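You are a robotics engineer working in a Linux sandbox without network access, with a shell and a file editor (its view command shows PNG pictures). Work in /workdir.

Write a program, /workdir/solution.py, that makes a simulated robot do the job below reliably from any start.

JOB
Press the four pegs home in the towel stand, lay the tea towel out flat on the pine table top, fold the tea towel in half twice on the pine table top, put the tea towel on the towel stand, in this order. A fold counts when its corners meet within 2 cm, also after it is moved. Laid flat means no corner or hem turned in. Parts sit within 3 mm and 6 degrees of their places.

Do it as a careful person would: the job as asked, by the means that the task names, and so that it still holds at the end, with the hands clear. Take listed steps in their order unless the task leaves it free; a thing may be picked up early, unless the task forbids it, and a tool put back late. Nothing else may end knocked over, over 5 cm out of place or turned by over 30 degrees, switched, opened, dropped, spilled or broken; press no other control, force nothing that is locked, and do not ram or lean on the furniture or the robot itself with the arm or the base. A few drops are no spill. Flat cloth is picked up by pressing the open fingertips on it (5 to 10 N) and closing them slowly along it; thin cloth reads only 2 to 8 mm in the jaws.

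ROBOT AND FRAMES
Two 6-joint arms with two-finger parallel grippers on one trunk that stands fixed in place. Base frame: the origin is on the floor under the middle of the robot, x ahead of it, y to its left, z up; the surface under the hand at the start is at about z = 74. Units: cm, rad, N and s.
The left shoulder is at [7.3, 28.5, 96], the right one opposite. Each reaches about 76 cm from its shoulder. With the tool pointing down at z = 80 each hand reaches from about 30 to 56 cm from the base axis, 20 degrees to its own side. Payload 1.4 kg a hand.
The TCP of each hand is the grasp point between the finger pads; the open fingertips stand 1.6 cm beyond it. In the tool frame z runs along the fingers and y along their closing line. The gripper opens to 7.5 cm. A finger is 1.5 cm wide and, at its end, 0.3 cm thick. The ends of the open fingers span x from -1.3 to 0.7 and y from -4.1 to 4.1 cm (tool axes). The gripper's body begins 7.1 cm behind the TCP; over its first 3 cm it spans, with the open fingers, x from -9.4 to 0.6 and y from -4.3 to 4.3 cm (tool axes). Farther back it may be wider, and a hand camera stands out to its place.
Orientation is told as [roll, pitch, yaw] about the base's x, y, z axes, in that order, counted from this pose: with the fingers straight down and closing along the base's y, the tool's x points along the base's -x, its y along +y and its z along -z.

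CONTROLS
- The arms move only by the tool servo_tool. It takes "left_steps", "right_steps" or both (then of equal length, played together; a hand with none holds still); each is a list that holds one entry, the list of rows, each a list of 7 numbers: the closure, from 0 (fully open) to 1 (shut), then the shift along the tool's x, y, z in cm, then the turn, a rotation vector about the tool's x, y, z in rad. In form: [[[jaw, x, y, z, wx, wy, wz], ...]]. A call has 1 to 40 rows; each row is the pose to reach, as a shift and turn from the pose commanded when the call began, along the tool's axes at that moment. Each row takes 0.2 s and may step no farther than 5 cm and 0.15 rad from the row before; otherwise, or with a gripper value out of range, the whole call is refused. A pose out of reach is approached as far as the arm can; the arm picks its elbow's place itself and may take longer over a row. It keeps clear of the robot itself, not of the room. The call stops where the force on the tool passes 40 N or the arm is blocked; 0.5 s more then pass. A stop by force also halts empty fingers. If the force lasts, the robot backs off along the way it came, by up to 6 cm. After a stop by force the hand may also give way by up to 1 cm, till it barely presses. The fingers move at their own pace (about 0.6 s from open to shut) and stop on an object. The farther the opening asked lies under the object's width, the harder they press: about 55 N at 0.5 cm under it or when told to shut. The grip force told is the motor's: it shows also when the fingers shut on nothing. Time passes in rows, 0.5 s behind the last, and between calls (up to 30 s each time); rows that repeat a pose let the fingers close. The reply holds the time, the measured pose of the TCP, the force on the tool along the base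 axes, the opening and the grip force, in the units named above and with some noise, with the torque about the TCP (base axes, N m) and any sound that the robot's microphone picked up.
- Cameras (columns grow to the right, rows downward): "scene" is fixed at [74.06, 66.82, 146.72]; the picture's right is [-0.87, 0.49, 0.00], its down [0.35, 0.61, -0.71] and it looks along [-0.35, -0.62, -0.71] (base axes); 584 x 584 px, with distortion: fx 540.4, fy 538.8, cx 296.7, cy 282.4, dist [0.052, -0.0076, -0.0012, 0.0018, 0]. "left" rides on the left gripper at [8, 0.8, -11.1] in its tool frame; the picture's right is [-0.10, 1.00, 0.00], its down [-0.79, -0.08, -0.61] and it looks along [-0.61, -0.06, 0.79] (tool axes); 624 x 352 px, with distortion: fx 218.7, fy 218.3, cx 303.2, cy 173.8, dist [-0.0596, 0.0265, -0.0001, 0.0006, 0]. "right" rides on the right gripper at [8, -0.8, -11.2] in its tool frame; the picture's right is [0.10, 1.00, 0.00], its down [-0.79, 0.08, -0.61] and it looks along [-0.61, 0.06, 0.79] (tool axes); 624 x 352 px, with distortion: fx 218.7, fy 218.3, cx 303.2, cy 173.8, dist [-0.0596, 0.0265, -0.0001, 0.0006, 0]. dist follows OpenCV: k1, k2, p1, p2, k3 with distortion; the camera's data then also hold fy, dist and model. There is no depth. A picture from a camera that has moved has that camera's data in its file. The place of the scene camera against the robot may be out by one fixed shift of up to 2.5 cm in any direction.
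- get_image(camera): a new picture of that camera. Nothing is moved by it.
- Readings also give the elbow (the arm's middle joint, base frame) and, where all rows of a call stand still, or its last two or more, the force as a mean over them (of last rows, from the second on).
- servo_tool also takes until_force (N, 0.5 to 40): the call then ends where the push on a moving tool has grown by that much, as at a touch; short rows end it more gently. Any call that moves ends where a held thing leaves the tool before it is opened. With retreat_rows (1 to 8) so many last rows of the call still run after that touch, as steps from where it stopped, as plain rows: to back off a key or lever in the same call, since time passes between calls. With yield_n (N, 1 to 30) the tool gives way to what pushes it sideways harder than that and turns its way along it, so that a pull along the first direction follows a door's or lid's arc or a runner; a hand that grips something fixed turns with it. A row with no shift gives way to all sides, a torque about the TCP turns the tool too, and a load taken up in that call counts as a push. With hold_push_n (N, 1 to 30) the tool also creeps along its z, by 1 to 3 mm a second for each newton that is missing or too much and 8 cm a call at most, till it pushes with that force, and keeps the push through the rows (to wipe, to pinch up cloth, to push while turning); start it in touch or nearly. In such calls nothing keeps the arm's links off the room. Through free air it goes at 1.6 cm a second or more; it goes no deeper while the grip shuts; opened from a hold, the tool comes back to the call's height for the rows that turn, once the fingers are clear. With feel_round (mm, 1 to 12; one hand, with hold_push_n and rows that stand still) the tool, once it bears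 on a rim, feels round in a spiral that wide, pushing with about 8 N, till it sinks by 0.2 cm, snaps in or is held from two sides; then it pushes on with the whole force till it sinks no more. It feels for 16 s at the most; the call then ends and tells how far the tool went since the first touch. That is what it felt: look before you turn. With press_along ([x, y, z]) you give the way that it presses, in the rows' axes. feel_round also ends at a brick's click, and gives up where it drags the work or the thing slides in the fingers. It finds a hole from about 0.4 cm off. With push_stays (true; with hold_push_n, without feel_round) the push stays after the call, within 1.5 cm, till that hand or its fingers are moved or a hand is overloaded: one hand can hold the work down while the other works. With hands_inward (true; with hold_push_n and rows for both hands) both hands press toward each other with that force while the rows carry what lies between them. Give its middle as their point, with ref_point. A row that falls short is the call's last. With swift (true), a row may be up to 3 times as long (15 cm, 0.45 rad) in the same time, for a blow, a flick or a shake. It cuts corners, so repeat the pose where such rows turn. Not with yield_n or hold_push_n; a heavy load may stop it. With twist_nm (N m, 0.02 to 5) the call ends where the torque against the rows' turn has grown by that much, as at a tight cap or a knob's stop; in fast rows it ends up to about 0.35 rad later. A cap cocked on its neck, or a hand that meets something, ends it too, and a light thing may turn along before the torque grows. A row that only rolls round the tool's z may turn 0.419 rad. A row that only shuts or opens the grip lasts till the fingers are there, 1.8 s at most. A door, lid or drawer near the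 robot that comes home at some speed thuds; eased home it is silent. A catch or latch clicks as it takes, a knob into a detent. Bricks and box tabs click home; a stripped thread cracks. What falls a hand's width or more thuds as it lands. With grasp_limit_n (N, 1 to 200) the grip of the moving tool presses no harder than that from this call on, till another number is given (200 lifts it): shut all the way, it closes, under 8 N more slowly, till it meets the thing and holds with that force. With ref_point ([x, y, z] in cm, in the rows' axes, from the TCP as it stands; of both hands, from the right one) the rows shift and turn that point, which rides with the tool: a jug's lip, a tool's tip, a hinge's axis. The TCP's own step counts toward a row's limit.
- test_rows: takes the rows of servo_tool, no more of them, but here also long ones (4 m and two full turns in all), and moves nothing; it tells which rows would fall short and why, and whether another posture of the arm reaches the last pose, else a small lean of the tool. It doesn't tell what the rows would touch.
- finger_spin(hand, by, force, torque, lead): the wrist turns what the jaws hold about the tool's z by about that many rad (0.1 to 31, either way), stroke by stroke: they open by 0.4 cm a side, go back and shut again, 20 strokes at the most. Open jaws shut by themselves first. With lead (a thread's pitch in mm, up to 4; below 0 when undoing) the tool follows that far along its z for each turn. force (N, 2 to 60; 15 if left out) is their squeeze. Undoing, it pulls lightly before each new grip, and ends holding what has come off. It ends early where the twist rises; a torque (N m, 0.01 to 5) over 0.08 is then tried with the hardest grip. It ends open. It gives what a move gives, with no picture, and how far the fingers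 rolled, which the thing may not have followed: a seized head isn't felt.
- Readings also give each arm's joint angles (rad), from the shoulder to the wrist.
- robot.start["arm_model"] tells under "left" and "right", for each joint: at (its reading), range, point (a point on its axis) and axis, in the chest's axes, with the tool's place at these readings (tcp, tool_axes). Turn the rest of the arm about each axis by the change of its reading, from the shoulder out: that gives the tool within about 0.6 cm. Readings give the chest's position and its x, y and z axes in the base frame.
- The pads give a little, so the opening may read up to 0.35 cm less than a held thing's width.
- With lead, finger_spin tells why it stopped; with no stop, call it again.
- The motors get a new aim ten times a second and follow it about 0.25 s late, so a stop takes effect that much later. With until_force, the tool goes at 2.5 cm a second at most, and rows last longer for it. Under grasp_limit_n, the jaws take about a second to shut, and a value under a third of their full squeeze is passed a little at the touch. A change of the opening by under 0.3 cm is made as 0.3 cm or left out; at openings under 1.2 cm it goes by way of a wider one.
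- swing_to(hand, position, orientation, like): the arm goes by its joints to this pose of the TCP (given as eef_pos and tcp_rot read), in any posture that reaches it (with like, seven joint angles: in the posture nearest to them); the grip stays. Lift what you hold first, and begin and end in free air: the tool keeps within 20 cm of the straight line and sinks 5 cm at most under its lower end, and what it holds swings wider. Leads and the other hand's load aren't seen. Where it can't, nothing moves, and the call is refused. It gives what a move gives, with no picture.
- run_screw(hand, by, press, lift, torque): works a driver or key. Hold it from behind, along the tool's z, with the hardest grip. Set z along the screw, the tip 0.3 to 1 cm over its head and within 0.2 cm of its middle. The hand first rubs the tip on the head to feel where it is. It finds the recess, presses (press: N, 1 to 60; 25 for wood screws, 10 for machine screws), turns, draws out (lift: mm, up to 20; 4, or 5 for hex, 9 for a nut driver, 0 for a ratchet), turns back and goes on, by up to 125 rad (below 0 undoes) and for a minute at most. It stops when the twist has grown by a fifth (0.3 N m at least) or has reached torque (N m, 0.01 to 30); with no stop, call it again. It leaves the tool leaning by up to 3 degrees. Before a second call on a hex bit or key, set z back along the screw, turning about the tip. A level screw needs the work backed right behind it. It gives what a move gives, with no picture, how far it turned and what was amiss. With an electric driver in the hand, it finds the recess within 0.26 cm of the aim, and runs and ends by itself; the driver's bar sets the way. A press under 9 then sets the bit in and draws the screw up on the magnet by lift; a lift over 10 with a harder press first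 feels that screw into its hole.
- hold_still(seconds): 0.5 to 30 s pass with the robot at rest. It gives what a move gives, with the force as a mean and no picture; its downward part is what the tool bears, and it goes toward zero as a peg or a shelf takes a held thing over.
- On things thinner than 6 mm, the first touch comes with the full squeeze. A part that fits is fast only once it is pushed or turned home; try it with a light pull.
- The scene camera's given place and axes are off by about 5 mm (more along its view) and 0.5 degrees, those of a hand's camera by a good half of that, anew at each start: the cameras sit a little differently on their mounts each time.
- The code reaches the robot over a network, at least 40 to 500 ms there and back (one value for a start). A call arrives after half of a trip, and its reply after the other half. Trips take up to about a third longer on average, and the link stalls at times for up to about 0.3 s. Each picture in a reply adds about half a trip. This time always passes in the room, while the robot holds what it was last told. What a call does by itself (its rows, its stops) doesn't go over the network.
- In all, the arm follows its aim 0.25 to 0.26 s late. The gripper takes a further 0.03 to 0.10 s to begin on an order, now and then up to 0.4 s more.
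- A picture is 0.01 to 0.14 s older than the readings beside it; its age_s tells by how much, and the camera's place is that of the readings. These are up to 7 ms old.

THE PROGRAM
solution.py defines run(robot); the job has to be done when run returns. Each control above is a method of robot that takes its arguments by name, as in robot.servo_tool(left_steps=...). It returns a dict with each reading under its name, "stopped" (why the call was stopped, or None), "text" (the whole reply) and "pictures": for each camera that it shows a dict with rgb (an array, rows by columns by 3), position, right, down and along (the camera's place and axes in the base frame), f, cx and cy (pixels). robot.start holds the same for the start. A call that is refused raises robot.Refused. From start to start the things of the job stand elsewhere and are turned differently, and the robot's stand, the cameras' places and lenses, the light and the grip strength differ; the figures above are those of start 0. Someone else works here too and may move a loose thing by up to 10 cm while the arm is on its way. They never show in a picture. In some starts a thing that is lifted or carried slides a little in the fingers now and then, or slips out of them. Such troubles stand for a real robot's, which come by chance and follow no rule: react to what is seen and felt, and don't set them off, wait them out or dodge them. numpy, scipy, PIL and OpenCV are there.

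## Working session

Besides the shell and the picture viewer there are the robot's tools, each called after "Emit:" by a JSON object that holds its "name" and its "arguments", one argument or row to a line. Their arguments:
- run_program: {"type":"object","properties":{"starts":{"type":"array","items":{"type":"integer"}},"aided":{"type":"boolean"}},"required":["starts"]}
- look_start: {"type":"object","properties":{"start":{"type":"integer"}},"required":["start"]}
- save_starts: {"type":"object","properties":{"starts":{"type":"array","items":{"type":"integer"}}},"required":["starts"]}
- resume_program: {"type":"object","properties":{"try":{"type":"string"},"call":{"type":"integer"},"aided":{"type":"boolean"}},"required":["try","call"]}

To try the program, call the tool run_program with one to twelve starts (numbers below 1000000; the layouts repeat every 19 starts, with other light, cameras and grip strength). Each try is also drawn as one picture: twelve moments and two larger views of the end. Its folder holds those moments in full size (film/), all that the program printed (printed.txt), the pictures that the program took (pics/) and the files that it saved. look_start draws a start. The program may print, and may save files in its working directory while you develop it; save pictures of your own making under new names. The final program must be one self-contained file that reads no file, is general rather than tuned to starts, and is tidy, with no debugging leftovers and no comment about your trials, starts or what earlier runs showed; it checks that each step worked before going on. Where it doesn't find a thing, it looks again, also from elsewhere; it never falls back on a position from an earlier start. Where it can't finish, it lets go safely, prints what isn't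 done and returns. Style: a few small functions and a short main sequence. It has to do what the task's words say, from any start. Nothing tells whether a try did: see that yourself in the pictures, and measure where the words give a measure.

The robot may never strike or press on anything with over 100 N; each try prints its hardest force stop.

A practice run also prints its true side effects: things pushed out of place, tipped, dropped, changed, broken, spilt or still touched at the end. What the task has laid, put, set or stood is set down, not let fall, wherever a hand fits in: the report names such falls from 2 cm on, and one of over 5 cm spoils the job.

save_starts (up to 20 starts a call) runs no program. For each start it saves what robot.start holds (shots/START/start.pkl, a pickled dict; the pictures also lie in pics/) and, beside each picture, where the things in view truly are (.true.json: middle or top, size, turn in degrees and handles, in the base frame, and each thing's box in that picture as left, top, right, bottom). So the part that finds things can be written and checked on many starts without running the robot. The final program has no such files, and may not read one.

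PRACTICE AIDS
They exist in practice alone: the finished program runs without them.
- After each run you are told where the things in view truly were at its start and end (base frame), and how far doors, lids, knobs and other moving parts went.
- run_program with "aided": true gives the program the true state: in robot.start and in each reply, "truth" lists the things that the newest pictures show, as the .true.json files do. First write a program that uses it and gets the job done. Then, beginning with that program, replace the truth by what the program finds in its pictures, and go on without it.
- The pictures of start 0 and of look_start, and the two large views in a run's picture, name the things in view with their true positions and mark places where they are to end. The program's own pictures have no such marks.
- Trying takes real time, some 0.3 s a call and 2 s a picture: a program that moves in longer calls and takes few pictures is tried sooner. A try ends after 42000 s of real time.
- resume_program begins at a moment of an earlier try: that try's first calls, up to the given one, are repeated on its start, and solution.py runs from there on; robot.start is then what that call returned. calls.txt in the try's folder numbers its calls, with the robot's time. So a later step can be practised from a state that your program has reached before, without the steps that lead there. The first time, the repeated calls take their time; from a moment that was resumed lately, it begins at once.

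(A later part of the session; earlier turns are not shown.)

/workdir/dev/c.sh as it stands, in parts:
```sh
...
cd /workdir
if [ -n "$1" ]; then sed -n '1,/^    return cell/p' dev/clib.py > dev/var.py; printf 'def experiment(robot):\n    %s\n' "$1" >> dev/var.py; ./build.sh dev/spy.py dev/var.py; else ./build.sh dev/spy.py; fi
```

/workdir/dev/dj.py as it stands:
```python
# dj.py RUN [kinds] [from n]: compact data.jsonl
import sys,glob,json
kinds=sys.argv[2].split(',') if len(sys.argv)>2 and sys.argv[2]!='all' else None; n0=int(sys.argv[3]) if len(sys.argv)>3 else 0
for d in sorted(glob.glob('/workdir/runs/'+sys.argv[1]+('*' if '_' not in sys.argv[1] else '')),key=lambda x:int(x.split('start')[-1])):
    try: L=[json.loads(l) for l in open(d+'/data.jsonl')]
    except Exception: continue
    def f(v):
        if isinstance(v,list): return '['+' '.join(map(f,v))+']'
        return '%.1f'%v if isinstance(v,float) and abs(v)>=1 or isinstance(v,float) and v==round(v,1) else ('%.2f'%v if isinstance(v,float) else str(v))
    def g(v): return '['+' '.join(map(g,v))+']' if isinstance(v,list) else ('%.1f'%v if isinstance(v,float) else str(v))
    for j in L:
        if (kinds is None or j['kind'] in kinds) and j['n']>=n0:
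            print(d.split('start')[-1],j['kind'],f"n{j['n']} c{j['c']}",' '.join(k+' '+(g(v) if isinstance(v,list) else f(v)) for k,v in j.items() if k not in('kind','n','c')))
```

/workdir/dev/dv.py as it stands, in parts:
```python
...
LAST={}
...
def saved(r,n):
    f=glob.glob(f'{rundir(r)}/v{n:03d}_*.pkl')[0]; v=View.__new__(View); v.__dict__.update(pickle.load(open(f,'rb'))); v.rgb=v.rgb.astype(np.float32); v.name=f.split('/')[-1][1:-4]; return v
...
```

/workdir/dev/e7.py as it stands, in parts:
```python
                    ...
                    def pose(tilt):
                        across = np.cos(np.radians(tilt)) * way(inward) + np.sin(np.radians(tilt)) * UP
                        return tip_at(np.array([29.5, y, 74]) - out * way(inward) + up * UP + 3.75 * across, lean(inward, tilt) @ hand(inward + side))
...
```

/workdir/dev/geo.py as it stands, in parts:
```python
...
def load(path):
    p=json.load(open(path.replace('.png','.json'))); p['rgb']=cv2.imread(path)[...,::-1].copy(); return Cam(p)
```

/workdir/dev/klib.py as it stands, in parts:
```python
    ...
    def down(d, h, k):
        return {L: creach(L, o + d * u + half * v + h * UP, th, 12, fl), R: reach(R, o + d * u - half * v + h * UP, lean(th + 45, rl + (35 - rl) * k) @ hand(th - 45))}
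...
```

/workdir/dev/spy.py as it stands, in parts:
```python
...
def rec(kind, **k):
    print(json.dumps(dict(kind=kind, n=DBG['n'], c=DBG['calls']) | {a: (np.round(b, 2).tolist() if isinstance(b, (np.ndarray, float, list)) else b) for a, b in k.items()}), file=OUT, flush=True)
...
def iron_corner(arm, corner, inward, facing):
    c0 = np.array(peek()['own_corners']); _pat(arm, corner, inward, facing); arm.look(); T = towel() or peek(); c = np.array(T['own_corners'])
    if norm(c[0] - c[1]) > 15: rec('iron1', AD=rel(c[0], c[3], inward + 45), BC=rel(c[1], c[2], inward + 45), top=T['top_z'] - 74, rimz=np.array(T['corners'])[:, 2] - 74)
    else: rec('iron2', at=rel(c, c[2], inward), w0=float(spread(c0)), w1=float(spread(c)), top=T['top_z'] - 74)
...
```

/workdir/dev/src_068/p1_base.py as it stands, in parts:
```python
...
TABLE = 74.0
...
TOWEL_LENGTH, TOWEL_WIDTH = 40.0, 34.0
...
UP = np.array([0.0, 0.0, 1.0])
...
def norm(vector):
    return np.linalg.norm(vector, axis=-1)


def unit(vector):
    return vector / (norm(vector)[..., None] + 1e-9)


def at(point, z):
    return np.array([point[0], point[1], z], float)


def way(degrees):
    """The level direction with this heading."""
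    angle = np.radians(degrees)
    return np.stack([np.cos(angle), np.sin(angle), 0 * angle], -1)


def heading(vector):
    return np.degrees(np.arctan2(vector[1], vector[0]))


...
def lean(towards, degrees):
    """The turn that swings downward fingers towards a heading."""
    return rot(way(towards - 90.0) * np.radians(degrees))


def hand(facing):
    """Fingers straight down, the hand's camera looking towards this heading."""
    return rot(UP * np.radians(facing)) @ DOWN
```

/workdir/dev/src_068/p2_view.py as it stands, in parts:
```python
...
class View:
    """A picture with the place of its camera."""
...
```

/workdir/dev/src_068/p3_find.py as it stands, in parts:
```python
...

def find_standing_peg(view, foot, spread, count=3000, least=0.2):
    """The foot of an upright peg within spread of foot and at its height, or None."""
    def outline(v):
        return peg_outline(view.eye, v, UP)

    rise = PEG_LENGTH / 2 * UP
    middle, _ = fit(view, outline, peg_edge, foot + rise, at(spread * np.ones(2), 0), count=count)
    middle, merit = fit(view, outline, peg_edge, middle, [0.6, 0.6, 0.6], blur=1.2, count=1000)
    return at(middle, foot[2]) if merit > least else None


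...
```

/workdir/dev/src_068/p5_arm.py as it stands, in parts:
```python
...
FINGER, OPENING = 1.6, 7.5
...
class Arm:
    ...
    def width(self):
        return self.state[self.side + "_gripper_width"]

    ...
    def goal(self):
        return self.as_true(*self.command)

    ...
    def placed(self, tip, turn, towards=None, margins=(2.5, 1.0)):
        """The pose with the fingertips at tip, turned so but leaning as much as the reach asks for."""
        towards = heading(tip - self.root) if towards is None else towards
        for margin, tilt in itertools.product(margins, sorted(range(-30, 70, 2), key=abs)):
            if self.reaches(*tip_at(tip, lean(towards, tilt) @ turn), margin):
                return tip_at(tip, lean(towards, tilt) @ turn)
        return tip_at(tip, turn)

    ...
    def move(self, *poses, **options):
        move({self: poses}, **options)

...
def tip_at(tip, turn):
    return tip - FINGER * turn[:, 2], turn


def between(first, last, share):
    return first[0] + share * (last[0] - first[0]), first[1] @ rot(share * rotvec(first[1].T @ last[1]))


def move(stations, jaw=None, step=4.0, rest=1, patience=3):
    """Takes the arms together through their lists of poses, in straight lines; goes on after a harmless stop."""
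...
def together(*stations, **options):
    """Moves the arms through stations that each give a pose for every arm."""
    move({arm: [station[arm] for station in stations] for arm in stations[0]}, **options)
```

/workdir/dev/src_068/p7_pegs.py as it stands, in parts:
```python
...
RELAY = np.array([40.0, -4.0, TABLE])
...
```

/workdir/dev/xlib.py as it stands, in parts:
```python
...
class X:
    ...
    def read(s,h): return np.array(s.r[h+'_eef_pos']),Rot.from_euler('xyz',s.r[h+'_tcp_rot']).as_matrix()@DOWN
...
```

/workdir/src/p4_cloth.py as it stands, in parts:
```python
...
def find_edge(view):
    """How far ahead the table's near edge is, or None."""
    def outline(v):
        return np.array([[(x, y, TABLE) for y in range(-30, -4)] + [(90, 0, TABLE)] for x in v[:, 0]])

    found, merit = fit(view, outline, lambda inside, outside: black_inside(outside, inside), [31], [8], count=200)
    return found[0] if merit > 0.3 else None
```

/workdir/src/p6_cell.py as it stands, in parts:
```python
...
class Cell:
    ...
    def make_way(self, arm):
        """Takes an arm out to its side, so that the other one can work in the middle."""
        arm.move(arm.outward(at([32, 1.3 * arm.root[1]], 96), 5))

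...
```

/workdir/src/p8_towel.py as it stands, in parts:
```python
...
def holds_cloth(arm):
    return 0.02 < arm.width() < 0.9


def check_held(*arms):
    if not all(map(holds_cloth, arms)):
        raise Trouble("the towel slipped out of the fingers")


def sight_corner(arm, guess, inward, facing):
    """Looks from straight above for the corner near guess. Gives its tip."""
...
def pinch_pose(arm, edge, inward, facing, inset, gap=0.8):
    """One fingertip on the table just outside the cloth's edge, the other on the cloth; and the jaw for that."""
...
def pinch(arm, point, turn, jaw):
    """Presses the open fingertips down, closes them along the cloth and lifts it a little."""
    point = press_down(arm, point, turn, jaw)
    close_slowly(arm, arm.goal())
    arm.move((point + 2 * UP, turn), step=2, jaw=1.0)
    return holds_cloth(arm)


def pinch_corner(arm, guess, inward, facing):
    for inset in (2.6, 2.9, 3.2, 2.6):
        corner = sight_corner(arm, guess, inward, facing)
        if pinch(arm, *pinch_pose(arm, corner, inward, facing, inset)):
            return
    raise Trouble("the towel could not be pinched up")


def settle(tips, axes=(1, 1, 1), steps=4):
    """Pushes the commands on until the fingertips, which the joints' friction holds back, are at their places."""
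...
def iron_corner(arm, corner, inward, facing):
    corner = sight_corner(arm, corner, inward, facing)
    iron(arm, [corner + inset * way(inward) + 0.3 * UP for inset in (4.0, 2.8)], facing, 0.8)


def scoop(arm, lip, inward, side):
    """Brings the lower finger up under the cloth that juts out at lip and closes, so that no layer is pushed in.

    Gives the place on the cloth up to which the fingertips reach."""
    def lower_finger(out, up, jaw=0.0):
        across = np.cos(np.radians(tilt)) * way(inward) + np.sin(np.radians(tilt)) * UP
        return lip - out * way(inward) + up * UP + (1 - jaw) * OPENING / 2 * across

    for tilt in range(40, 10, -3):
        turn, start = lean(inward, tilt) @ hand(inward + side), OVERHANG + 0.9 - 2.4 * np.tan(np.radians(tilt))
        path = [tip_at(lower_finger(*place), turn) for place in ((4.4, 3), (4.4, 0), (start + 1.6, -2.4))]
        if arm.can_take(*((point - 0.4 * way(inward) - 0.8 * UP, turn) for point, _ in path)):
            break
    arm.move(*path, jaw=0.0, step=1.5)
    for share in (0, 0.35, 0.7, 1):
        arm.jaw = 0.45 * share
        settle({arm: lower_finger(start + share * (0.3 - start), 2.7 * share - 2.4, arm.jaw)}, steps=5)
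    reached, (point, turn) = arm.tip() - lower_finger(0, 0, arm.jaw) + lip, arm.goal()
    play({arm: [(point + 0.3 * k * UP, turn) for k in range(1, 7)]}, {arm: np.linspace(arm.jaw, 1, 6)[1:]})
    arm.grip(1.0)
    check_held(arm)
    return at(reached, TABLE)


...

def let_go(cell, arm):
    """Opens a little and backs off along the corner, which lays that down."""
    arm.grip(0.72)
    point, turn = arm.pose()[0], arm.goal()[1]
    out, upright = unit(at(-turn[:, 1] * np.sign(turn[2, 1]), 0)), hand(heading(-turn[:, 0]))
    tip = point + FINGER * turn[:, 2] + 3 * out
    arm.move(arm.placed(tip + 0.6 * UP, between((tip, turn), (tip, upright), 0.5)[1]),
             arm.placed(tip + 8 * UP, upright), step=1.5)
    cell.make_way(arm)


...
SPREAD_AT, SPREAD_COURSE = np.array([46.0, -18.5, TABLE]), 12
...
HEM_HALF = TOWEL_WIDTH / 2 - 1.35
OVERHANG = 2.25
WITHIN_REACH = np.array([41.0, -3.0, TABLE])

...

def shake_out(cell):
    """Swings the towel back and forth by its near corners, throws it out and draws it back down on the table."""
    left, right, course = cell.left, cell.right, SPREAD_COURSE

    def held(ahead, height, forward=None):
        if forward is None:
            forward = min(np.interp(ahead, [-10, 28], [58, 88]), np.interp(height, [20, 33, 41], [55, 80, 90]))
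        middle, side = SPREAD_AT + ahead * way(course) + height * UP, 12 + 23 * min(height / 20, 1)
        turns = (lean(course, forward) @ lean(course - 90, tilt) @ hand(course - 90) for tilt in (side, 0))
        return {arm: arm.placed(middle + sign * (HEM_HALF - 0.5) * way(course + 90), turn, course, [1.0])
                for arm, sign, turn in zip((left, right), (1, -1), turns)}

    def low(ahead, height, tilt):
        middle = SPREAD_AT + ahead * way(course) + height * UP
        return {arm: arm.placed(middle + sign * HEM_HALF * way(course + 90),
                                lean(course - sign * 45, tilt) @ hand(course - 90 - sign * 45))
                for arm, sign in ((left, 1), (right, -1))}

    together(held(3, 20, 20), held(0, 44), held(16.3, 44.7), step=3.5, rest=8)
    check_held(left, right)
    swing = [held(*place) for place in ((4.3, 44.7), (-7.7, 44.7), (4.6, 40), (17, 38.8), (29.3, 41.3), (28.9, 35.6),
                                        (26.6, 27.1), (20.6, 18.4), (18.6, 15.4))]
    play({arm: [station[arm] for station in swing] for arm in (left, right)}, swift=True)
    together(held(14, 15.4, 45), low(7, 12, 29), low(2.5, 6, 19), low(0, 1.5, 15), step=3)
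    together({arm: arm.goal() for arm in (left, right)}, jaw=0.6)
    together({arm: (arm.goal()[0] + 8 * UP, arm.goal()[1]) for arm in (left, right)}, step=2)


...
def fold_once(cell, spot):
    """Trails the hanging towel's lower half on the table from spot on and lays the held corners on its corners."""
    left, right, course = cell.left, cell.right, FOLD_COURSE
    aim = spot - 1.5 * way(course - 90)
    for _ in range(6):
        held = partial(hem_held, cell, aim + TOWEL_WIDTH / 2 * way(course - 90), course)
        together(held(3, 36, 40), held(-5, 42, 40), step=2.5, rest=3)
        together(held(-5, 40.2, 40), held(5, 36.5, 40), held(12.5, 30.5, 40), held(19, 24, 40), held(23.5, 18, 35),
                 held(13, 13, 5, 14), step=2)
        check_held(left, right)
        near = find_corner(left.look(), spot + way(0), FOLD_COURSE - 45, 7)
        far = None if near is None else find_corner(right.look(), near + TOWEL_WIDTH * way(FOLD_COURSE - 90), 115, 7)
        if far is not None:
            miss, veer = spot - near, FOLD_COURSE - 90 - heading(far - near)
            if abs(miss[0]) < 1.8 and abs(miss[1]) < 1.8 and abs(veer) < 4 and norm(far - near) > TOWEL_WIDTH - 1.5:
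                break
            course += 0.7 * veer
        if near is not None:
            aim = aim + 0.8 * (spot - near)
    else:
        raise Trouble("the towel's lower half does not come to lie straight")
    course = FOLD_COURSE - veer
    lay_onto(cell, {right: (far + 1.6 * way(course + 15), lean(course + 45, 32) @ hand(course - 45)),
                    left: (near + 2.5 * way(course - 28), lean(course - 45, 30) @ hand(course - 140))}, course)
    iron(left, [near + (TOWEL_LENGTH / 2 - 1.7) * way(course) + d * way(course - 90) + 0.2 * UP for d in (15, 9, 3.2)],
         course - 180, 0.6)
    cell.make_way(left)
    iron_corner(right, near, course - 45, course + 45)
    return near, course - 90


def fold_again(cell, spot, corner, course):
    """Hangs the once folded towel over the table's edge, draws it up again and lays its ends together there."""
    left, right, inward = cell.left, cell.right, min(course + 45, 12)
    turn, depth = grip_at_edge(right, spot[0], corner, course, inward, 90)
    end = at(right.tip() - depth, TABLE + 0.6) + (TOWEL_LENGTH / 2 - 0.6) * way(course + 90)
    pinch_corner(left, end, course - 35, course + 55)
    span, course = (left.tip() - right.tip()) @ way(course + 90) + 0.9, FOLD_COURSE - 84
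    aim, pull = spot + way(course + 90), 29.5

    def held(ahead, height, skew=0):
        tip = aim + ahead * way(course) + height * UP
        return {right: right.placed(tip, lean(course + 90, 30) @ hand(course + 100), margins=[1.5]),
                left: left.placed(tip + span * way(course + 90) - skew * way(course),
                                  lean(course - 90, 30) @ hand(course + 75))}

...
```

```bash
cd /workdir; grep -n -A14 "^def lay_onto" runs/084_start0/solution.py; grep -n -B1 -A2 "lay_onto(cell, {right" runs/084_start0/solution.py; grep -n -A14 "^def let_go(cell, \*" runs/084_start0/solution.py | head -16;  python3 dev/dj.py 084 release,fold1,iron1,flop | cut -c1-175 | head -24; echo; python3 dev/dj.py 088 release | grep -E "which (A|B) " | cut -c1-175
```

```text
951:def lay_onto(cell, tips, course):
952-    """Brings the held corners back against course and down, with the fingertips to their places, and lets go."""
953-    def poses(ahead, height):
954-        return {arm: arm.placed(at(tip, TABLE + height) + ahead * way(course), turn, margins=[1.0])
955-                for arm, (tip, turn) in tips.items()}
956-
957-    together(poses(6, 6.5), poses(3, 3.4), poses(0.8, 1.6), step=1.5)
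958-    settle({arm: at(tip, TABLE + 1.8) for arm, (tip, _) in tips.items()})
959-    check_held(*tips)
960-    let_go(cell, *tips)
961-
962-
963-# ---------------------------------------------------------------- the towel
964-
965-SPREAD_AT, SPREAD_COURSE = np.array([46.0, -18.5, TABLE]), 12
1101-    course = FOLD_COURSE - veer
1102:    lay_onto(cell, {right: (far + 2.2 * way(course + 48), lean(course + 45, 32) @ hand(course - 45)),
1103-                    left: (near + 2.5 * way(course - 28), lean(course - 45, 30) @ hand(course - 140))}, course)
1104-    iron(left, [near + (TOWEL_LENGTH / 2 - 1.7) * way(course) + d * way(course - 90) + 0.2 * UP for d in (15, 9, 3.2)],
939:def let_go(cell, *arms):
940-    """Opens a little, and each hand in turn backs off along the corner it held, which lays that down."""
941-    together({arm: arm.goal() for arm in arms}, jaw=0.72)
942-    for arm in arms:
943-        point, turn = arm.pose()[0], arm.goal()[1]
944-        out, upright = unit(at(-turn[:, 1] * np.sign(turn[2, 1]), 0)), hand(heading(-turn[:, 0]))
945-        tip = point + FINGER * turn[:, 2] + 3 * out
946-        arm.move(arm.placed(tip + 0.6 * UP, between((tip, turn), (tip, upright), 0.5)[1]),
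947-                 arm.placed(tip + 8 * UP, upright), step=1.5)
948-        cell.make_way(arm)
949-
950-
951-def lay_onto(cell, tips, course):
952-    """Brings the held corners back against course and down, with the fingertips to their places, and lets go."""
953-    def poses(ahead, height):
--
0 release n94 c265 side right which BC jaws [[0.2 -0.0 -1.3] [0.8 -2.9 0.2]] at [[-0.9 0.1 2.7] [-1.8 -1.8 0.1]] h 1.8 miss [0.0 0.2 -0.0] t 72 lean 38
0 release n95 c266 side left which AD jaws [[0.5 0.1 -0.3] [-1.5 -3.0 0.3]] at [[-0.1 0.5 2.3] [-2.5 -1.4 0.1]] h 1.9 miss [0.1 -0.1 0.1] t 24 lean 31
0 flop n97 c274 opened [[-1.0 -1.2 -0.1] [0.1 0.1 -0.6] [0.0 0.0 0.0] [-0.1 0.1 0.0]] backed [[-1.1 -0.7 -1.0] [-0.2 -0.6 -0.7] [-0.3 0.1 0.0] [-0.7 -0.2 0.0]]
0 fold1 n98 c275 AD [0.9 0.1 1.1] BC [0.3 1.6 1.3] D [28.7 -10.5 0.1] course 71.1
0 iron1 n101 c295 AD [0.3 0.3 0.1] BC [0.3 1.6 1.3] top 1.7 rimz [0.1 0.1 1.1 0.2]
2 release n92 c259 side right which BC jaws [[0.1 0.3 -2.0] [1.3 -2.5 -0.1]] at [[-1.2 0.3 3.5] [-2.1 -1.1 0.3]] h 1.9 miss [0.0 0.2 0.1] t 74 lean 38
2 release n93 c260 side left which AD jaws [[0.3 -0.1 -1.2] [0.0 -3.1 0.2]] at [[-0.7 0.3 2.8] [-2.6 0.1 0.1]] h 1.8 miss [0.1 -0.2 0.0] t 23 lean 30
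2 flop n95 c268 opened [[-0.6 -0.3 -0.7] [0.2 -0.9 -1.9] [0.0 0.0 0.0] [0.0 0.0 0.0]] backed [[-0.7 -0.4 -1.0] [0.0 -0.1 -0.3] [0.0 0.0 0.0] [0.0 0.0 0.0]]
2 fold1 n96 c269 AD [0.4 -0.3 1.0] BC [-0.1 0.9 1.0] D [28.5 -7.5 0.1] course 71.2
2 iron1 n99 c289 AD [-0.1 -0.0 0.3] BC [0.3 0.9 1.0] top 1.6 rimz [0.3 0.1 1.1 0.1]
4 release n90 c251 side right which BC jaws [[0.3 -0.1 -1.2] [0.8 -2.7 0.2]] at [[-0.9 0.1 2.6] [-1.9 -1.4 0.1]] h 1.8 miss [-0.0 0.2 -0.0] t 75 lean 37
4 release n91 c252 side left which AD jaws [[-0.0 0.3 -0.8] [-0.2 -2.6 0.6]] at [[-0.1 -0.0 2.7] [-1.9 -0.1 0.1]] h 1.9 miss [-0.0 -0.2 0.1] t 20 lean 30
4 flop n93 c260 opened [[-0.8 -0.1 -0.5] [0.2 -0.6 -1.2] [0.0 0.0 0.0] [0.0 0.0 0.0]] backed [[-0.7 -0.3 -0.9] [0.0 0.0 0.0] [0.0 0.0 0.0] [0.0 0.0 0.0]]
4 fold1 n94 c261 AD [0.3 -0.1 1.2] BC [0.3 1.2 1.3] D [28.8 -7.8 0.1] course 67.6
4 iron1 n97 c281 AD [-0.3 0.1 0.4] BC [0.6 1.2 1.2] top 1.6 rimz [0.1 0.1 1.3 0.5]
7 release n91 c259 side right which BC jaws [[-0.5 0.4 -1.1] [1.3 -2.4 0.2]] at [[-0.2 0.0 3.0] [-1.7 -1.3 0.1]] h 1.8 miss [-0.1 0.0 -0.0] t 69 lean 39
7 release n92 c260 side left which AD jaws [[-0.5 0.2 -0.9] [-0.5 -2.8 0.4]] at [[-0.3 -0.5 2.7] [-2.2 -0.3 0.1]] h 1.9 miss [0.1 -0.0 0.1] t 25 lean 30
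7 flop n94 c268 opened [[-0.9 -0.2 -0.5] [-0.3 -0.9 -1.6] [0.0 0.0 0.0] [0.0 0.0 0.0]] backed [[-0.6 -0.3 -1.3] [0.1 0.0 -0.1] [0.0 0.0 0.0] [0.0 0.0 0.0]]
7 fold1 n95 c269 AD [0.3 -0.2 0.8] BC [0.7 1.2 1.2] D [29.0 -7.5 0.1] course 71.2
7 iron1 n98 c289 AD [0.1 0.0 0.2] BC [0.8 1.2 1.0] top 1.7 rimz [0.1 0.1 0.1 0.1]
8 release n90 c257 side right which BC jaws [[0.7 0.4 -1.6] [1.2 -2.3 0.2]] at [[-1.3 0.7 2.8] [-1.7 -1.1 0.1]] h 1.8 miss [-0.0 0.2 -0.1] t 71 lean 39
8 release n91 c258 side left which AD jaws [[0.3 0.1 0.5] [-0.3 -2.8 0.3]] at [[0.3 0.3 1.4] [-2.3 -0.2 0.1]] h 1.7 miss [0.1 -0.1 -0.1] t 23 lean 30
8 flop n93 c266 opened [[-0.7 -1.1 0.0] [-0.6 -2.0 -1.7] [0.0 -0.1 0.0] [0.0 0.0 0.0]] backed [[-0.4 0.0 -1.1] [0.0 -0.1 -0.1] [0.0 0.0 0.0] [0.0 0.0 0.0]]
8 fold1 n94 c267 AD [0.7 -0.9 0.2] BC [-1.7 1.8 0.9] D [29.5 -7.7 0.1] course 70.7

2 release n131 c406 side left which A jaws [[-2.5 -0.1 -1.2]] at [[-0.9 -2.5 4.2]] h 3.4 miss [19.0 45.5 1.7] t 8 lean 42
```

```bash
cd /workdir; python3 - <<'E'
import glob,pickle,numpy as np,re
n=0
for d in sorted(glob.glob('runs/0*')):
    f=sorted(glob.glob(d+'/v*_scene.pkl'))
    if len(f)<2: continue
    P={}
    for x in f:
        T=pickle.load(open(x,'rb'))['truth']
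        for t in T or []:
            if t['name'] in('towel stand','peg tray') and 'centre' in t: P.setdefault(t['name'],[]).append((x[-14:-10],np.array(t['centre'])))
    if P: n+=1
    for k,v in P.items():
        for a,b in zip(v,v[1:]):
            if np.linalg.norm(a[1]-b[1])>1.5: print(d,k,a,b)
print(n)
E
grep -h "carried" runs/08[48]*/log.txt | grep -o "inhand \[[^]]*\]" | awk -F, '{print $3}' | sort | uniq -c | tr '\n' ' '; grep -l RETRY runs/0*/log.txt | tr '\n' ' '; python3 dev/dj.py 088_start3 face,reach,corner 113 | cut -c1-200
```

```text
runs/084_start5 towel stand ('v012', array([49.5, 34.2, 74.8])) ('v026', array([47.9, 34.8, 74.8]))
121
      1  1.0]       7  1.1]      24  1.2]      28  1.3]      23  1.4]      11  1.5]       2  1.6] runs/088_start0/log.txt 3 face n114 c350 side right w 0.25 jaws [[3.5 -0.2 -1.4] [0.6 0.1 -1.9]] at [[-1.7 -2.9 0.5] [-2.5 -0.5 -1.2]] lean 28
3 reach n114 c350 r [-0.3 0.1]
3 corner n115 c352 which K inward -54 found [32.4 6.0] true [[-0.1 1.2 0.3]]
3 corner n119 c364 which BC inward 31 found [28.8 -12.6] true [[1.2 4.1 -0.6] [-0.5 0.1 0.1]]
3 corner n120 c365 which K inward -59 found [30.3 7.9] true [[0.3 1.0 1.5]]
3 corner n121 c369 which BC inward 31 found [31.0 -8.2] true [[1.1 4.2 0.1] [-0.4 0.1 0.1]]
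3 corner n122 c370 which K inward -59 found [32.8 12.4] true [[0.3 0.9 1.6]]
3 corner n131 c396 which ABCD inward 40 found None true [[-0.7 -3.0 0.4] [0.9 6.6 -0.5] [-1.8 3.6 -0.1] [-0.7 0.5 0.2]]
3 corner n132 c398 which ABCD inward 40 found None true [[-0.7 -3.0 0.4] [0.9 6.6 -0.5] [-1.8 3.6 -0.1] [-0.7 0.5 0.2]]
3 corner n133 c400 which ABCD inward 40 found None true [[-0.7 -3.0 0.4] [0.9 6.6 -0.5] [-1.8 3.6 -0.1] [-0.7 0.5 0.2]]
```

```bash
cd /workdir; ls -d runs/*_start6 | tr '\n' ' '; ls runs | cut -c1-3 | uniq -c | head -22 | tr '\n' ' '; for d in $(ls -d runs/*_start6 | head -3); do echo $d; ls $d | head -12 | tr '\n' ' '; head -c 600 $d/printed.txt; done
```

```text
runs/003_start6 runs/014_start6 runs/015_start6 runs/017_start6 runs/028_start6 runs/031_start6 runs/084_start6 runs/088_start6       1 002       3 003       1 004       1 005       1 006       1 007       1 008       1 009       1 010       2 011       2 012       2 013       4 014      12 015       4 016       6 017       1 018       8 019       1 020       1 021       1 022       1 023 runs/003_start6
calls.txt film film.png log.pkl pics printed.txt solution.py runs/014_start6
calls.txt film film.png fits.pk pics printed.txt solution.py v001_scene.pkl v002_right.pkl v003_left.pkl v004_left.pkl v005_scene.pkl   18.6 c11 p5 calibration [49.66, 34.46, -6.65] [[0.15, 0.14, 0.5], [-0.21, 2.88, 0.13], [1.18, 2.67, 0.51]] [0.48, 1.27, 0.23] 7.43 [4, 3, 4, 2]
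  34.1 c22 p9 carried 3 1.65 [true [40.4, -4.5, 80.2] tilt 1 inhand [-0.2, -0.7, 0.6] tohole ]
  42.9 c28 p11 stand [49.63, 34.52, -6.2]
  54.2 c36 p14 held [0.48, -0.1, 3.59] 30 [true [39.9, -4.5, 80.2] tilt 1 inhand [0.2, 1.1, 0.3] tohole ]
  64.0 c42 p17 peck [-1.22, -0.33, 0.0] read [0.21, 0.25, -0.55] [0.48, -0.1, 3.59] [true [63.6, 44.6, 78.3] tilt 0 inhand [-0.3, -0.3, 0.4] tohole [0.05, -0.03]]
  67.9 c44 p18 peck [-0.85, -0.21, 0.0] read [0.runs/015_start6
calls.txt film film.png fits.pk pics printed.txt solution.py v001_scene.pkl v002_right.pkl v003_left.pkl v004_left.pkl v005_scene.pkl   19.7 c11 p5 calibration [49.7, 34.49, -6.61] [[0.15, 0.14, 0.52], [-0.23, 2.81, 0.11], [1.22, 2.59, 0.53]] [0.5, 1.33, 0.19] 8.0 [4, 3, 4, 2]
  23.4 c13 p6 tray 3 4
  37.7 c23 p9 carried 1.65 [true [40.3, -4.6, 80.3] tilt 1 inhand [-0.3, -0.7, 0.6] tohole ]
  46.5 c29 p11 stand [49.69, 34.57, -6.17]
  57.9 c37 p14 held [0.58, -0.11, 3.59] 30 [true [40.0, -4.4, 80.2] tilt 1 inhand [0.2, 0.9, 0.4] tohole ]
  67.7 c43 p17 peck [-0.4, -0.09, 0.0] read [0.35, 0.3, -0.21] 1.65 [true [63.7, 44.8, 78.7] tilt 0 inhand [-0.2, -0.2, 0.3] tohole [-0.05, -0.23]]
  71.3 c45 p18 peck None read [-0.15, 0.26
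```

```bash
cd /workdir; cat runs/003_start6/solution.py | head -50; python3 - <<'E'
import cv2,numpy as np
im=cv2.imread('runs/003_start6/film.png'); cv2.imwrite('view/a.png',cv2.resize(im[:580],None,fx=0.8,fy=0.8,interpolation=cv2.INTER_AREA))
E
cat runs/003_start6/calls.txt | head -30 | tr '\n' ';'
```

```text
import numpy as np, pickle, time, os, sys
from scipy.spatial.transform import Rotation as Rot
DOWN = np.diag([-1.0, 1.0, -1.0])
def rot(v): return Rot.from_rotvec(np.asarray(v,float)).as_matrix()
def aim(head,tilt,spin=0):
    return rot([0,0,np.radians(head)])@rot([0,-np.radians(tilt),0])@DOWN@rot([0,0,np.radians(spin)])
def run(robot):
    log=[]
    st=robot.start
    cmd={h:(np.array(st[h+'_eef_pos']),Rot.from_euler('xyz',st[h+'_tcp_rot']).as_matrix()@DOWN) for h in ('left','right')}
    def go(jaw=0,pic=True,**t):
        n=2
        for h,(p,R) in t.items():
            p0,R0=cmd[h]
            n=max(n,int(np.linalg.norm(np.array(p)-p0)/3)+1,int(Rot.from_matrix(R0.T@R).magnitude()/0.12)+1)
        kw={}
        for h,(p,R) in t.items():
            p0,R0=cmd[h]; d=R0.T@(np.array(p)-p0); w=Rot.from_matrix(R0.T@R).as_rotvec()
            kw[h+'_steps']=[[[jaw,*(d*min(1,k/n)),*(w*min(1,k/n))] for k in range(1,n+3)]]
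            cmd[h]=(np.array(p,float),R)
        r=robot.servo_tool(**kw)
        for h,(p,R) in t.items():
            Rm=Rot.from_euler('xyz',r[h+'_tcp_rot']).as_matrix()@DOWN
            e=np.array(r[h+'_eef_pos'])-p
            if np.linalg.norm(e)>1 or r['stopped']: print(' ',h,p,'err',np.round(e,2),np.round(np.degrees(Rot.from_matrix(Rm@R.T).as_rotvec()),1),r[h+'_wrist_force'],r['stopped'],r['clock'])
        if pic:
          for h in t:
            g=robot.get_image(camera=h)
            log.append(dict(h=h,r={k:v for k,v in r.items() if k!='pictures'},pic=g['pictures'][h],cmd=cmd[h]))
    T=[t for t in st['truth'] if t['name']=='towel stand'][0]; cx,cy=T['centre'][:2]
    go(pic=False,left=([35,30,95],aim(0,0)),right=([35,-30,95],aim(0,0)))
    def rad(h,p,tilt,dh=0,spin=0):
        b=np.array([6,30 if h=='left' else -30]); a=np.degrees(np.arctan2(p[1]-b[1],p[0]-b[0]))
        return (p,aim(a+dh,tilt,spin))
    for p,tilt,dh,spin in [([35,cy,98],0,0,0),([40,cy,97],-5,0,0),([35,cy,88],0,0,0),([33,cy,82],0,0,0),([35,cy,82],20,0,0),([38,cy,82],35,0,0),([45,cy,92],15,0,0),([45,cy,84],0,0,0),([52,cy,84],20,0,0),([55,cy+12,83],30,0,0),([55,cy-12,83],30,0,0),([60,cy-8,83],35,0,0),([60,cy+8,83],35,0,0),
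          ([45,cy-15,92],5,0,-45),([45,cy-20,88],10,0,-90),([45,cy+15,92],5,0,45),([45,cy+20,88],10,0,90),([55,cy-18,88],30,0,-90),([40,cy,88],20,30,0),([40,cy,88],20,-30,0),([40,5,86],10,0,0),([42,-5,86],25,0,0),([42,-5,86],25,0,-90)]:
        go(left=rad('left',p,tilt,dh,spin))
    go(pic=False,left=([25,50,100],aim(45,0)))
    for p,tilt,dh,spin in [([35,-30,95],0,0,0),([35,-30,87],0,0,0),([33,-10,98],0,0,0),([35,0,95],0,0,0),([35,0,84],0,0,0),([38,5,82],10,0,0),([38,10,88],20,0,0),([38,15,90],30,0,0),([42,-2,82],20,0,0),([42,-2,82],35,0,0),([50,0,82],30,0,0),([50,0,90],30,0,-45),([52,-5,88],30,0,-90),([42,-5,92],10,0,-45),([42,-5,92],10,0,45),([40,-5,88],20,30,0),([40,-5,88],20,-30,0)]:
        go(right=rad('right',p,tilt,dh,spin))
    pickle.dump(dict(log=log,start=st),open('log.pkl','wb'))
1 2.7 s servo_tool;2 4.3 s servo_tool;3 4.6 s get_image;4 6.4 s servo_tool;5 6.7 s get_image;6 8.9 s servo_tool;7 9.2 s get_image;8 11.2 s servo_tool;9 11.5 s get_image;10 13.5 s servo_tool;11 13.8 s get_image;12 15.7 s servo_tool;13 16.0 s get_image;14 18.4 s servo_tool;15 18.7 s get_image;16 20.8 s servo_tool;17 21.1 s get_image;18 23.1 s servo_tool;19 23.4 s get_image;20 25.8 s servo_tool;21 26.1 s get_image;22 29.3 s servo_tool;23 29.6 s get_image;24 31.6 s servo_tool;25 31.9 s get_image;26 34.4 s servo_tool;27 34.7 s get_image;28 38.1 s servo_tool;29 38.4 s get_image;30 41.0 s servo_tool;
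```

View /workdir/view/a.png

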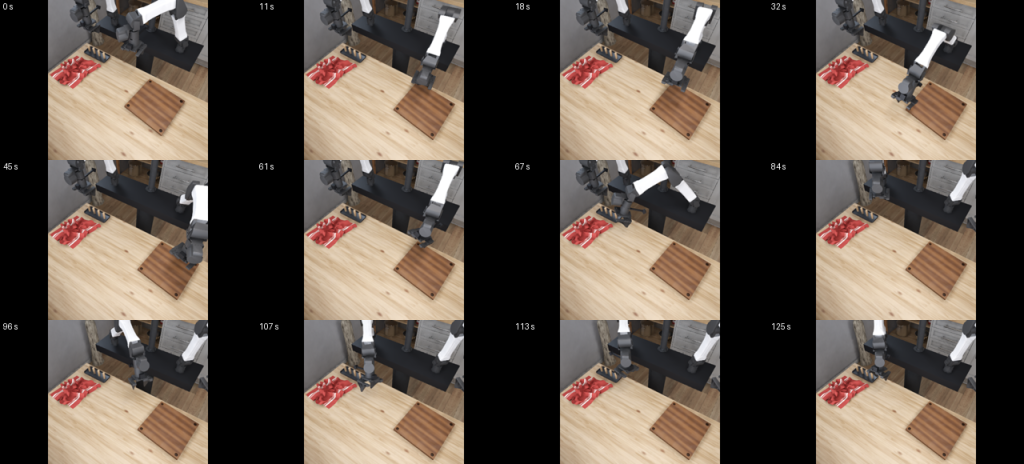

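```bash
cd /workdir
cat > dev/t25.py <<'E'
exec(open('/workdir/dev/dv.py').read())
S=[];N=[]
for d in sorted(glob.glob('/workdir/runs/08[48]*')):
    for f in sorted(glob.glob(d+'/v0[0-6]*_[lr]*.pkl')):
        v=saved(d.split('/')[-1],int(f.split('/')[-1][1:4]))
        if not v.truth or not 3.3<v.width<4.2 or norm((v.pose[0]-RELAY)[:2])>5 or v.pose[0][2]<80: continue
        P=[t for t in v.truth if t['name']=='pine peg' and 'centre' in t and norm(np.array(t['centre'])-RELAY-3*UP)<2.5 and t['tilt']<5]
        if P: S.append((d[-11:],v,at(P[0]['centre'],74)))
pickle.dump([(a,v.__dict__,c) for a,v,c in S],open('/tmp/relay.pk','wb')); print(len(S))
E
python3 dev/t25.py
cat > dev/t26.py <<'E'
exec(open('/workdir/dev/dv.py').read())
S=[]
for a,d,c in pickle.load(open('/tmp/relay.pk','rb')):
    v=View.__new__(View); v.__dict__.update(d); S.append((a,v,c))
S.sort(key=lambda s:-np.median(s[1].rgb[60:200,200:420,2]))
S=S[:40]+S[40::8]
def mk(scale,kind):
    def peg_edge(inside,outside):
        red, green, blue = np.moveaxis(inside / (inside.sum(-1, keepdims=True) + 0.1), -1, 0)
        wood=np.clip((0.2 - red + green) / 0.05, 0, 1)*(np.clip((red - blue) / 0.06, 0, 1) if kind==0 else np.clip((red - blue) / 0.02+1, 0, 1))
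        return np.tanh(norm(outside - inside) / scale)*wood
    return peg_edge
for scale,kind in ((0.4,0),(0.4,1),(0.2,1),(0.1,1)):
    peg_edge=mk(scale,kind); E=[];M=[];F=[]
    for a,v,c in S:
        f=find_standing_peg(v,c+[0.7,-0.5,0],2.2,least=0); E.append(norm(f-c)); M.append(LAST['m'])
        side=unit(at(v.pose[1][:,1],0))
        find_standing_peg(v,c+7*side*(1 if len(E)%2 else -1),2.2,least=0); F.append(LAST['m'])
    print(scale,kind,'err',np.percentile(E,[50,90,100]),(np.array(E)>1.5).sum(),'merit',np.percentile(M,[0,5,20,50]),'empty',np.percentile(F,[50,90,100]))
E
time python3 dev/t26.py
```

```text
281
0.4 0 err [0.62 1.19 1.35] 0 merit [0.2  0.23 0.48 0.59] empty [0.1  0.23 0.25]
0.4 1 err [0.66 1.19 1.35] 0 merit [0.2  0.25 0.48 0.59] empty [0.1  0.23 0.25]
0.2 1 err [0.66 1.23 1.49] 0 merit [0.36 0.4  0.71 0.81] empty [0.19 0.35 0.38]
0.1 1 err [0.59 1.2  1.56] 1 merit [0.53 0.59 0.87 0.94] empty [0.34 0.53 0.58]
real	1m52.026s
user	1m52.147s
sys	0m0.498s
```

```bash
cd /workdir; python3 - <<'E'
def sub(p,*pairs):
    s=open(p).read()
    for a,b in pairs:
        assert s.count(a)==1,(p,a,s.count(a)); s=s.replace(a,b)
    open(p,'w').write(s)
open('dev/ed.py','w').write('''def sub(p,*pairs):
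    s=open(p).read()
    for a,b in pairs:
        assert s.count(a)==1,(p,a,s.count(a)); s=s.replace(a,b)
    open(p,'w').write(s)
def swap(p,first,next_,new):
    s=open(p).read(); a=s.index(first); b=s.index(next_,a+1) if next_ else len(s); open(p,'w').write(s[:a]+new+s[b:])
''')
exec(open('dev/ed.py').read())
sub('src/p3_find.py',("count=3000, least=0.2)","count=3000, least=0.12)"))
sub('src/p4_cloth.py',("return found[0] if merit > 0.3","return found[0] + 0.25 if merit > 0.3"))
P='src/p8_towel.py'
sub(P,("""    arm.move((point + 2 * UP, turn), step=2, jaw=1.0)
    return holds_cloth(arm)""","""    arm.move((point + 2 * UP, turn), step=2, jaw=1.0)
    return holds_cloth(arm) and arm.width() > 0.075"""),
("""        corner = sight_corner(arm, guess, inward, facing)
        if pinch(arm, *pinch_pose(arm, corner, inward, facing, inset)):""",
"""        corner = sight_corner(arm, guess, inward, facing)
        play = GEAR_PLAY * np.sin(np.radians(facing - heading(corner - arm.root))) ** 2 * way(facing)
        if pinch(arm, *pinch_pose(arm, corner - play, inward, facing, inset)):"""),
("for inset in (2.6, 2.9, 3.2, 2.6)","for inset in (2.6, 2.7, 3.0, 2.6)"),
("OVERHANG + 0.9 - 2.4","OVERHANG + 1.2 - 2.4"),
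("OVERHANG = 2.25\n","OVERHANG = 2.05\nGEAR_PLAY = 0.6\n"),
("for tilt in range(40, 10, -3)","for tilt in range(37, 10, -3)"),
("((4.4, 3), (4.4, 0), (start + 1.6, -2.4))","((4.5, 3), (4.5, 0), (start + 1.6, -2.4))"),
("(point - 0.4 * way(inward) - 0.8 * UP, turn)","(point - 0.9 * way(inward) - 0.4 * UP, turn)"),
("""        shake_out(cell)
        corners, area""","""        shake_out(cell)
        iron_corner(cell.left, SPREAD_AT - 2 * way(SPREAD_COURSE) + TOWEL_WIDTH / 2 * way(SPREAD_COURSE + 90),
                    SPREAD_COURSE - 45, SPREAD_COURSE - 135)
        corners, area"""),
("held(13, 13, 5, 14), step=2)","held(11.5, 11.5, -3, 14), step=2)"),
("(far + 1.6 * way(course + 15), ","(far + 1.85 * way(course + 46), "),
("(near + 2.5 * way(course - 28), ","(near + 2.6 * way(course - 34), "),
("cell.left, cell.right, min(course + 45, 12)\n","cell.left, cell.right, 0\n"),
("""    pinch_corner(left, end, course - 35""","""    right.move(tip_at(at(right.tip(), TABLE + 2.2), lean(90, 14) @ turn))
    pinch_corner(left, end, course - 35"""),
("lean(course + 90, 30) @ hand(course + 100)","lean(course + 90, 25) @ hand(course + 100)"),
("    let_go(cell, arm)\n    iron_corner","    let_go(cell, arm)\n    iron_corner"),
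)
swap(P,'def let_go','# -----','''def let_go(cell, *arms):
    """Opens a little, and each hand in turn backs off along the corner it held, which lays that down."""
    together({arm: arm.goal() for arm in arms}, jaw=0.72)
    for arm in arms:
        point, turn = arm.pose()[0], arm.goal()[1]
        out, upright = unit(at(-turn[:, 1] * np.sign(turn[2, 1]), 0)), hand(heading(-turn[:, 0]))
        tip = point + FINGER * turn[:, 2] + 3 * out
        arm.move(arm.placed(tip + 0.6 * UP, between((tip, turn), (tip, upright), 0.5)[1]),
                 arm.placed(tip + 8 * UP, upright), step=1.5)
        cell.make_way(arm)


def lay_onto(cell, tips, course):
    """Brings the held corners back against course and down, with the fingertips to their places, and lets go."""
    def poses(ahead, height):
        return {arm: arm.placed(at(tip, TABLE + height) + ahead * way(course), turn, margins=[1.0])
                for arm, (tip, turn) in tips.items()}

    together(poses(6, 6.5), poses(3, 3.4), poses(0.8, 1.6), step=1.5)
    settle({arm: at(tip, TABLE + 1.8) for arm, (tip, _) in tips.items()})
    check_held(*tips)
    let_go(cell, cell.right, cell.left)


''')
sub('dev/spy.py',("    if norm(c[0] - c[1]) > 15: rec('iron1'","    if T['lies_open'] > 0.8: rec('iron0', z0=float(c0[0, 2] - 74), z=c[:, 2] - 74)\n    elif norm(c[0] - c[1]) > 15: rec('iron1'"))
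E
grep -n "GEAR_PLAY\|^OVERHANG" src/p8_towel.py; dev/c.sh
```

```text
59:        play = GEAR_PLAY * np.sin(np.radians(facing - heading(corner - arm.root))) ** 2 * way(facing)
166:OVERHANG = 2.05
167:GEAR_PLAY = 0.6
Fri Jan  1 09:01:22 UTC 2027
```

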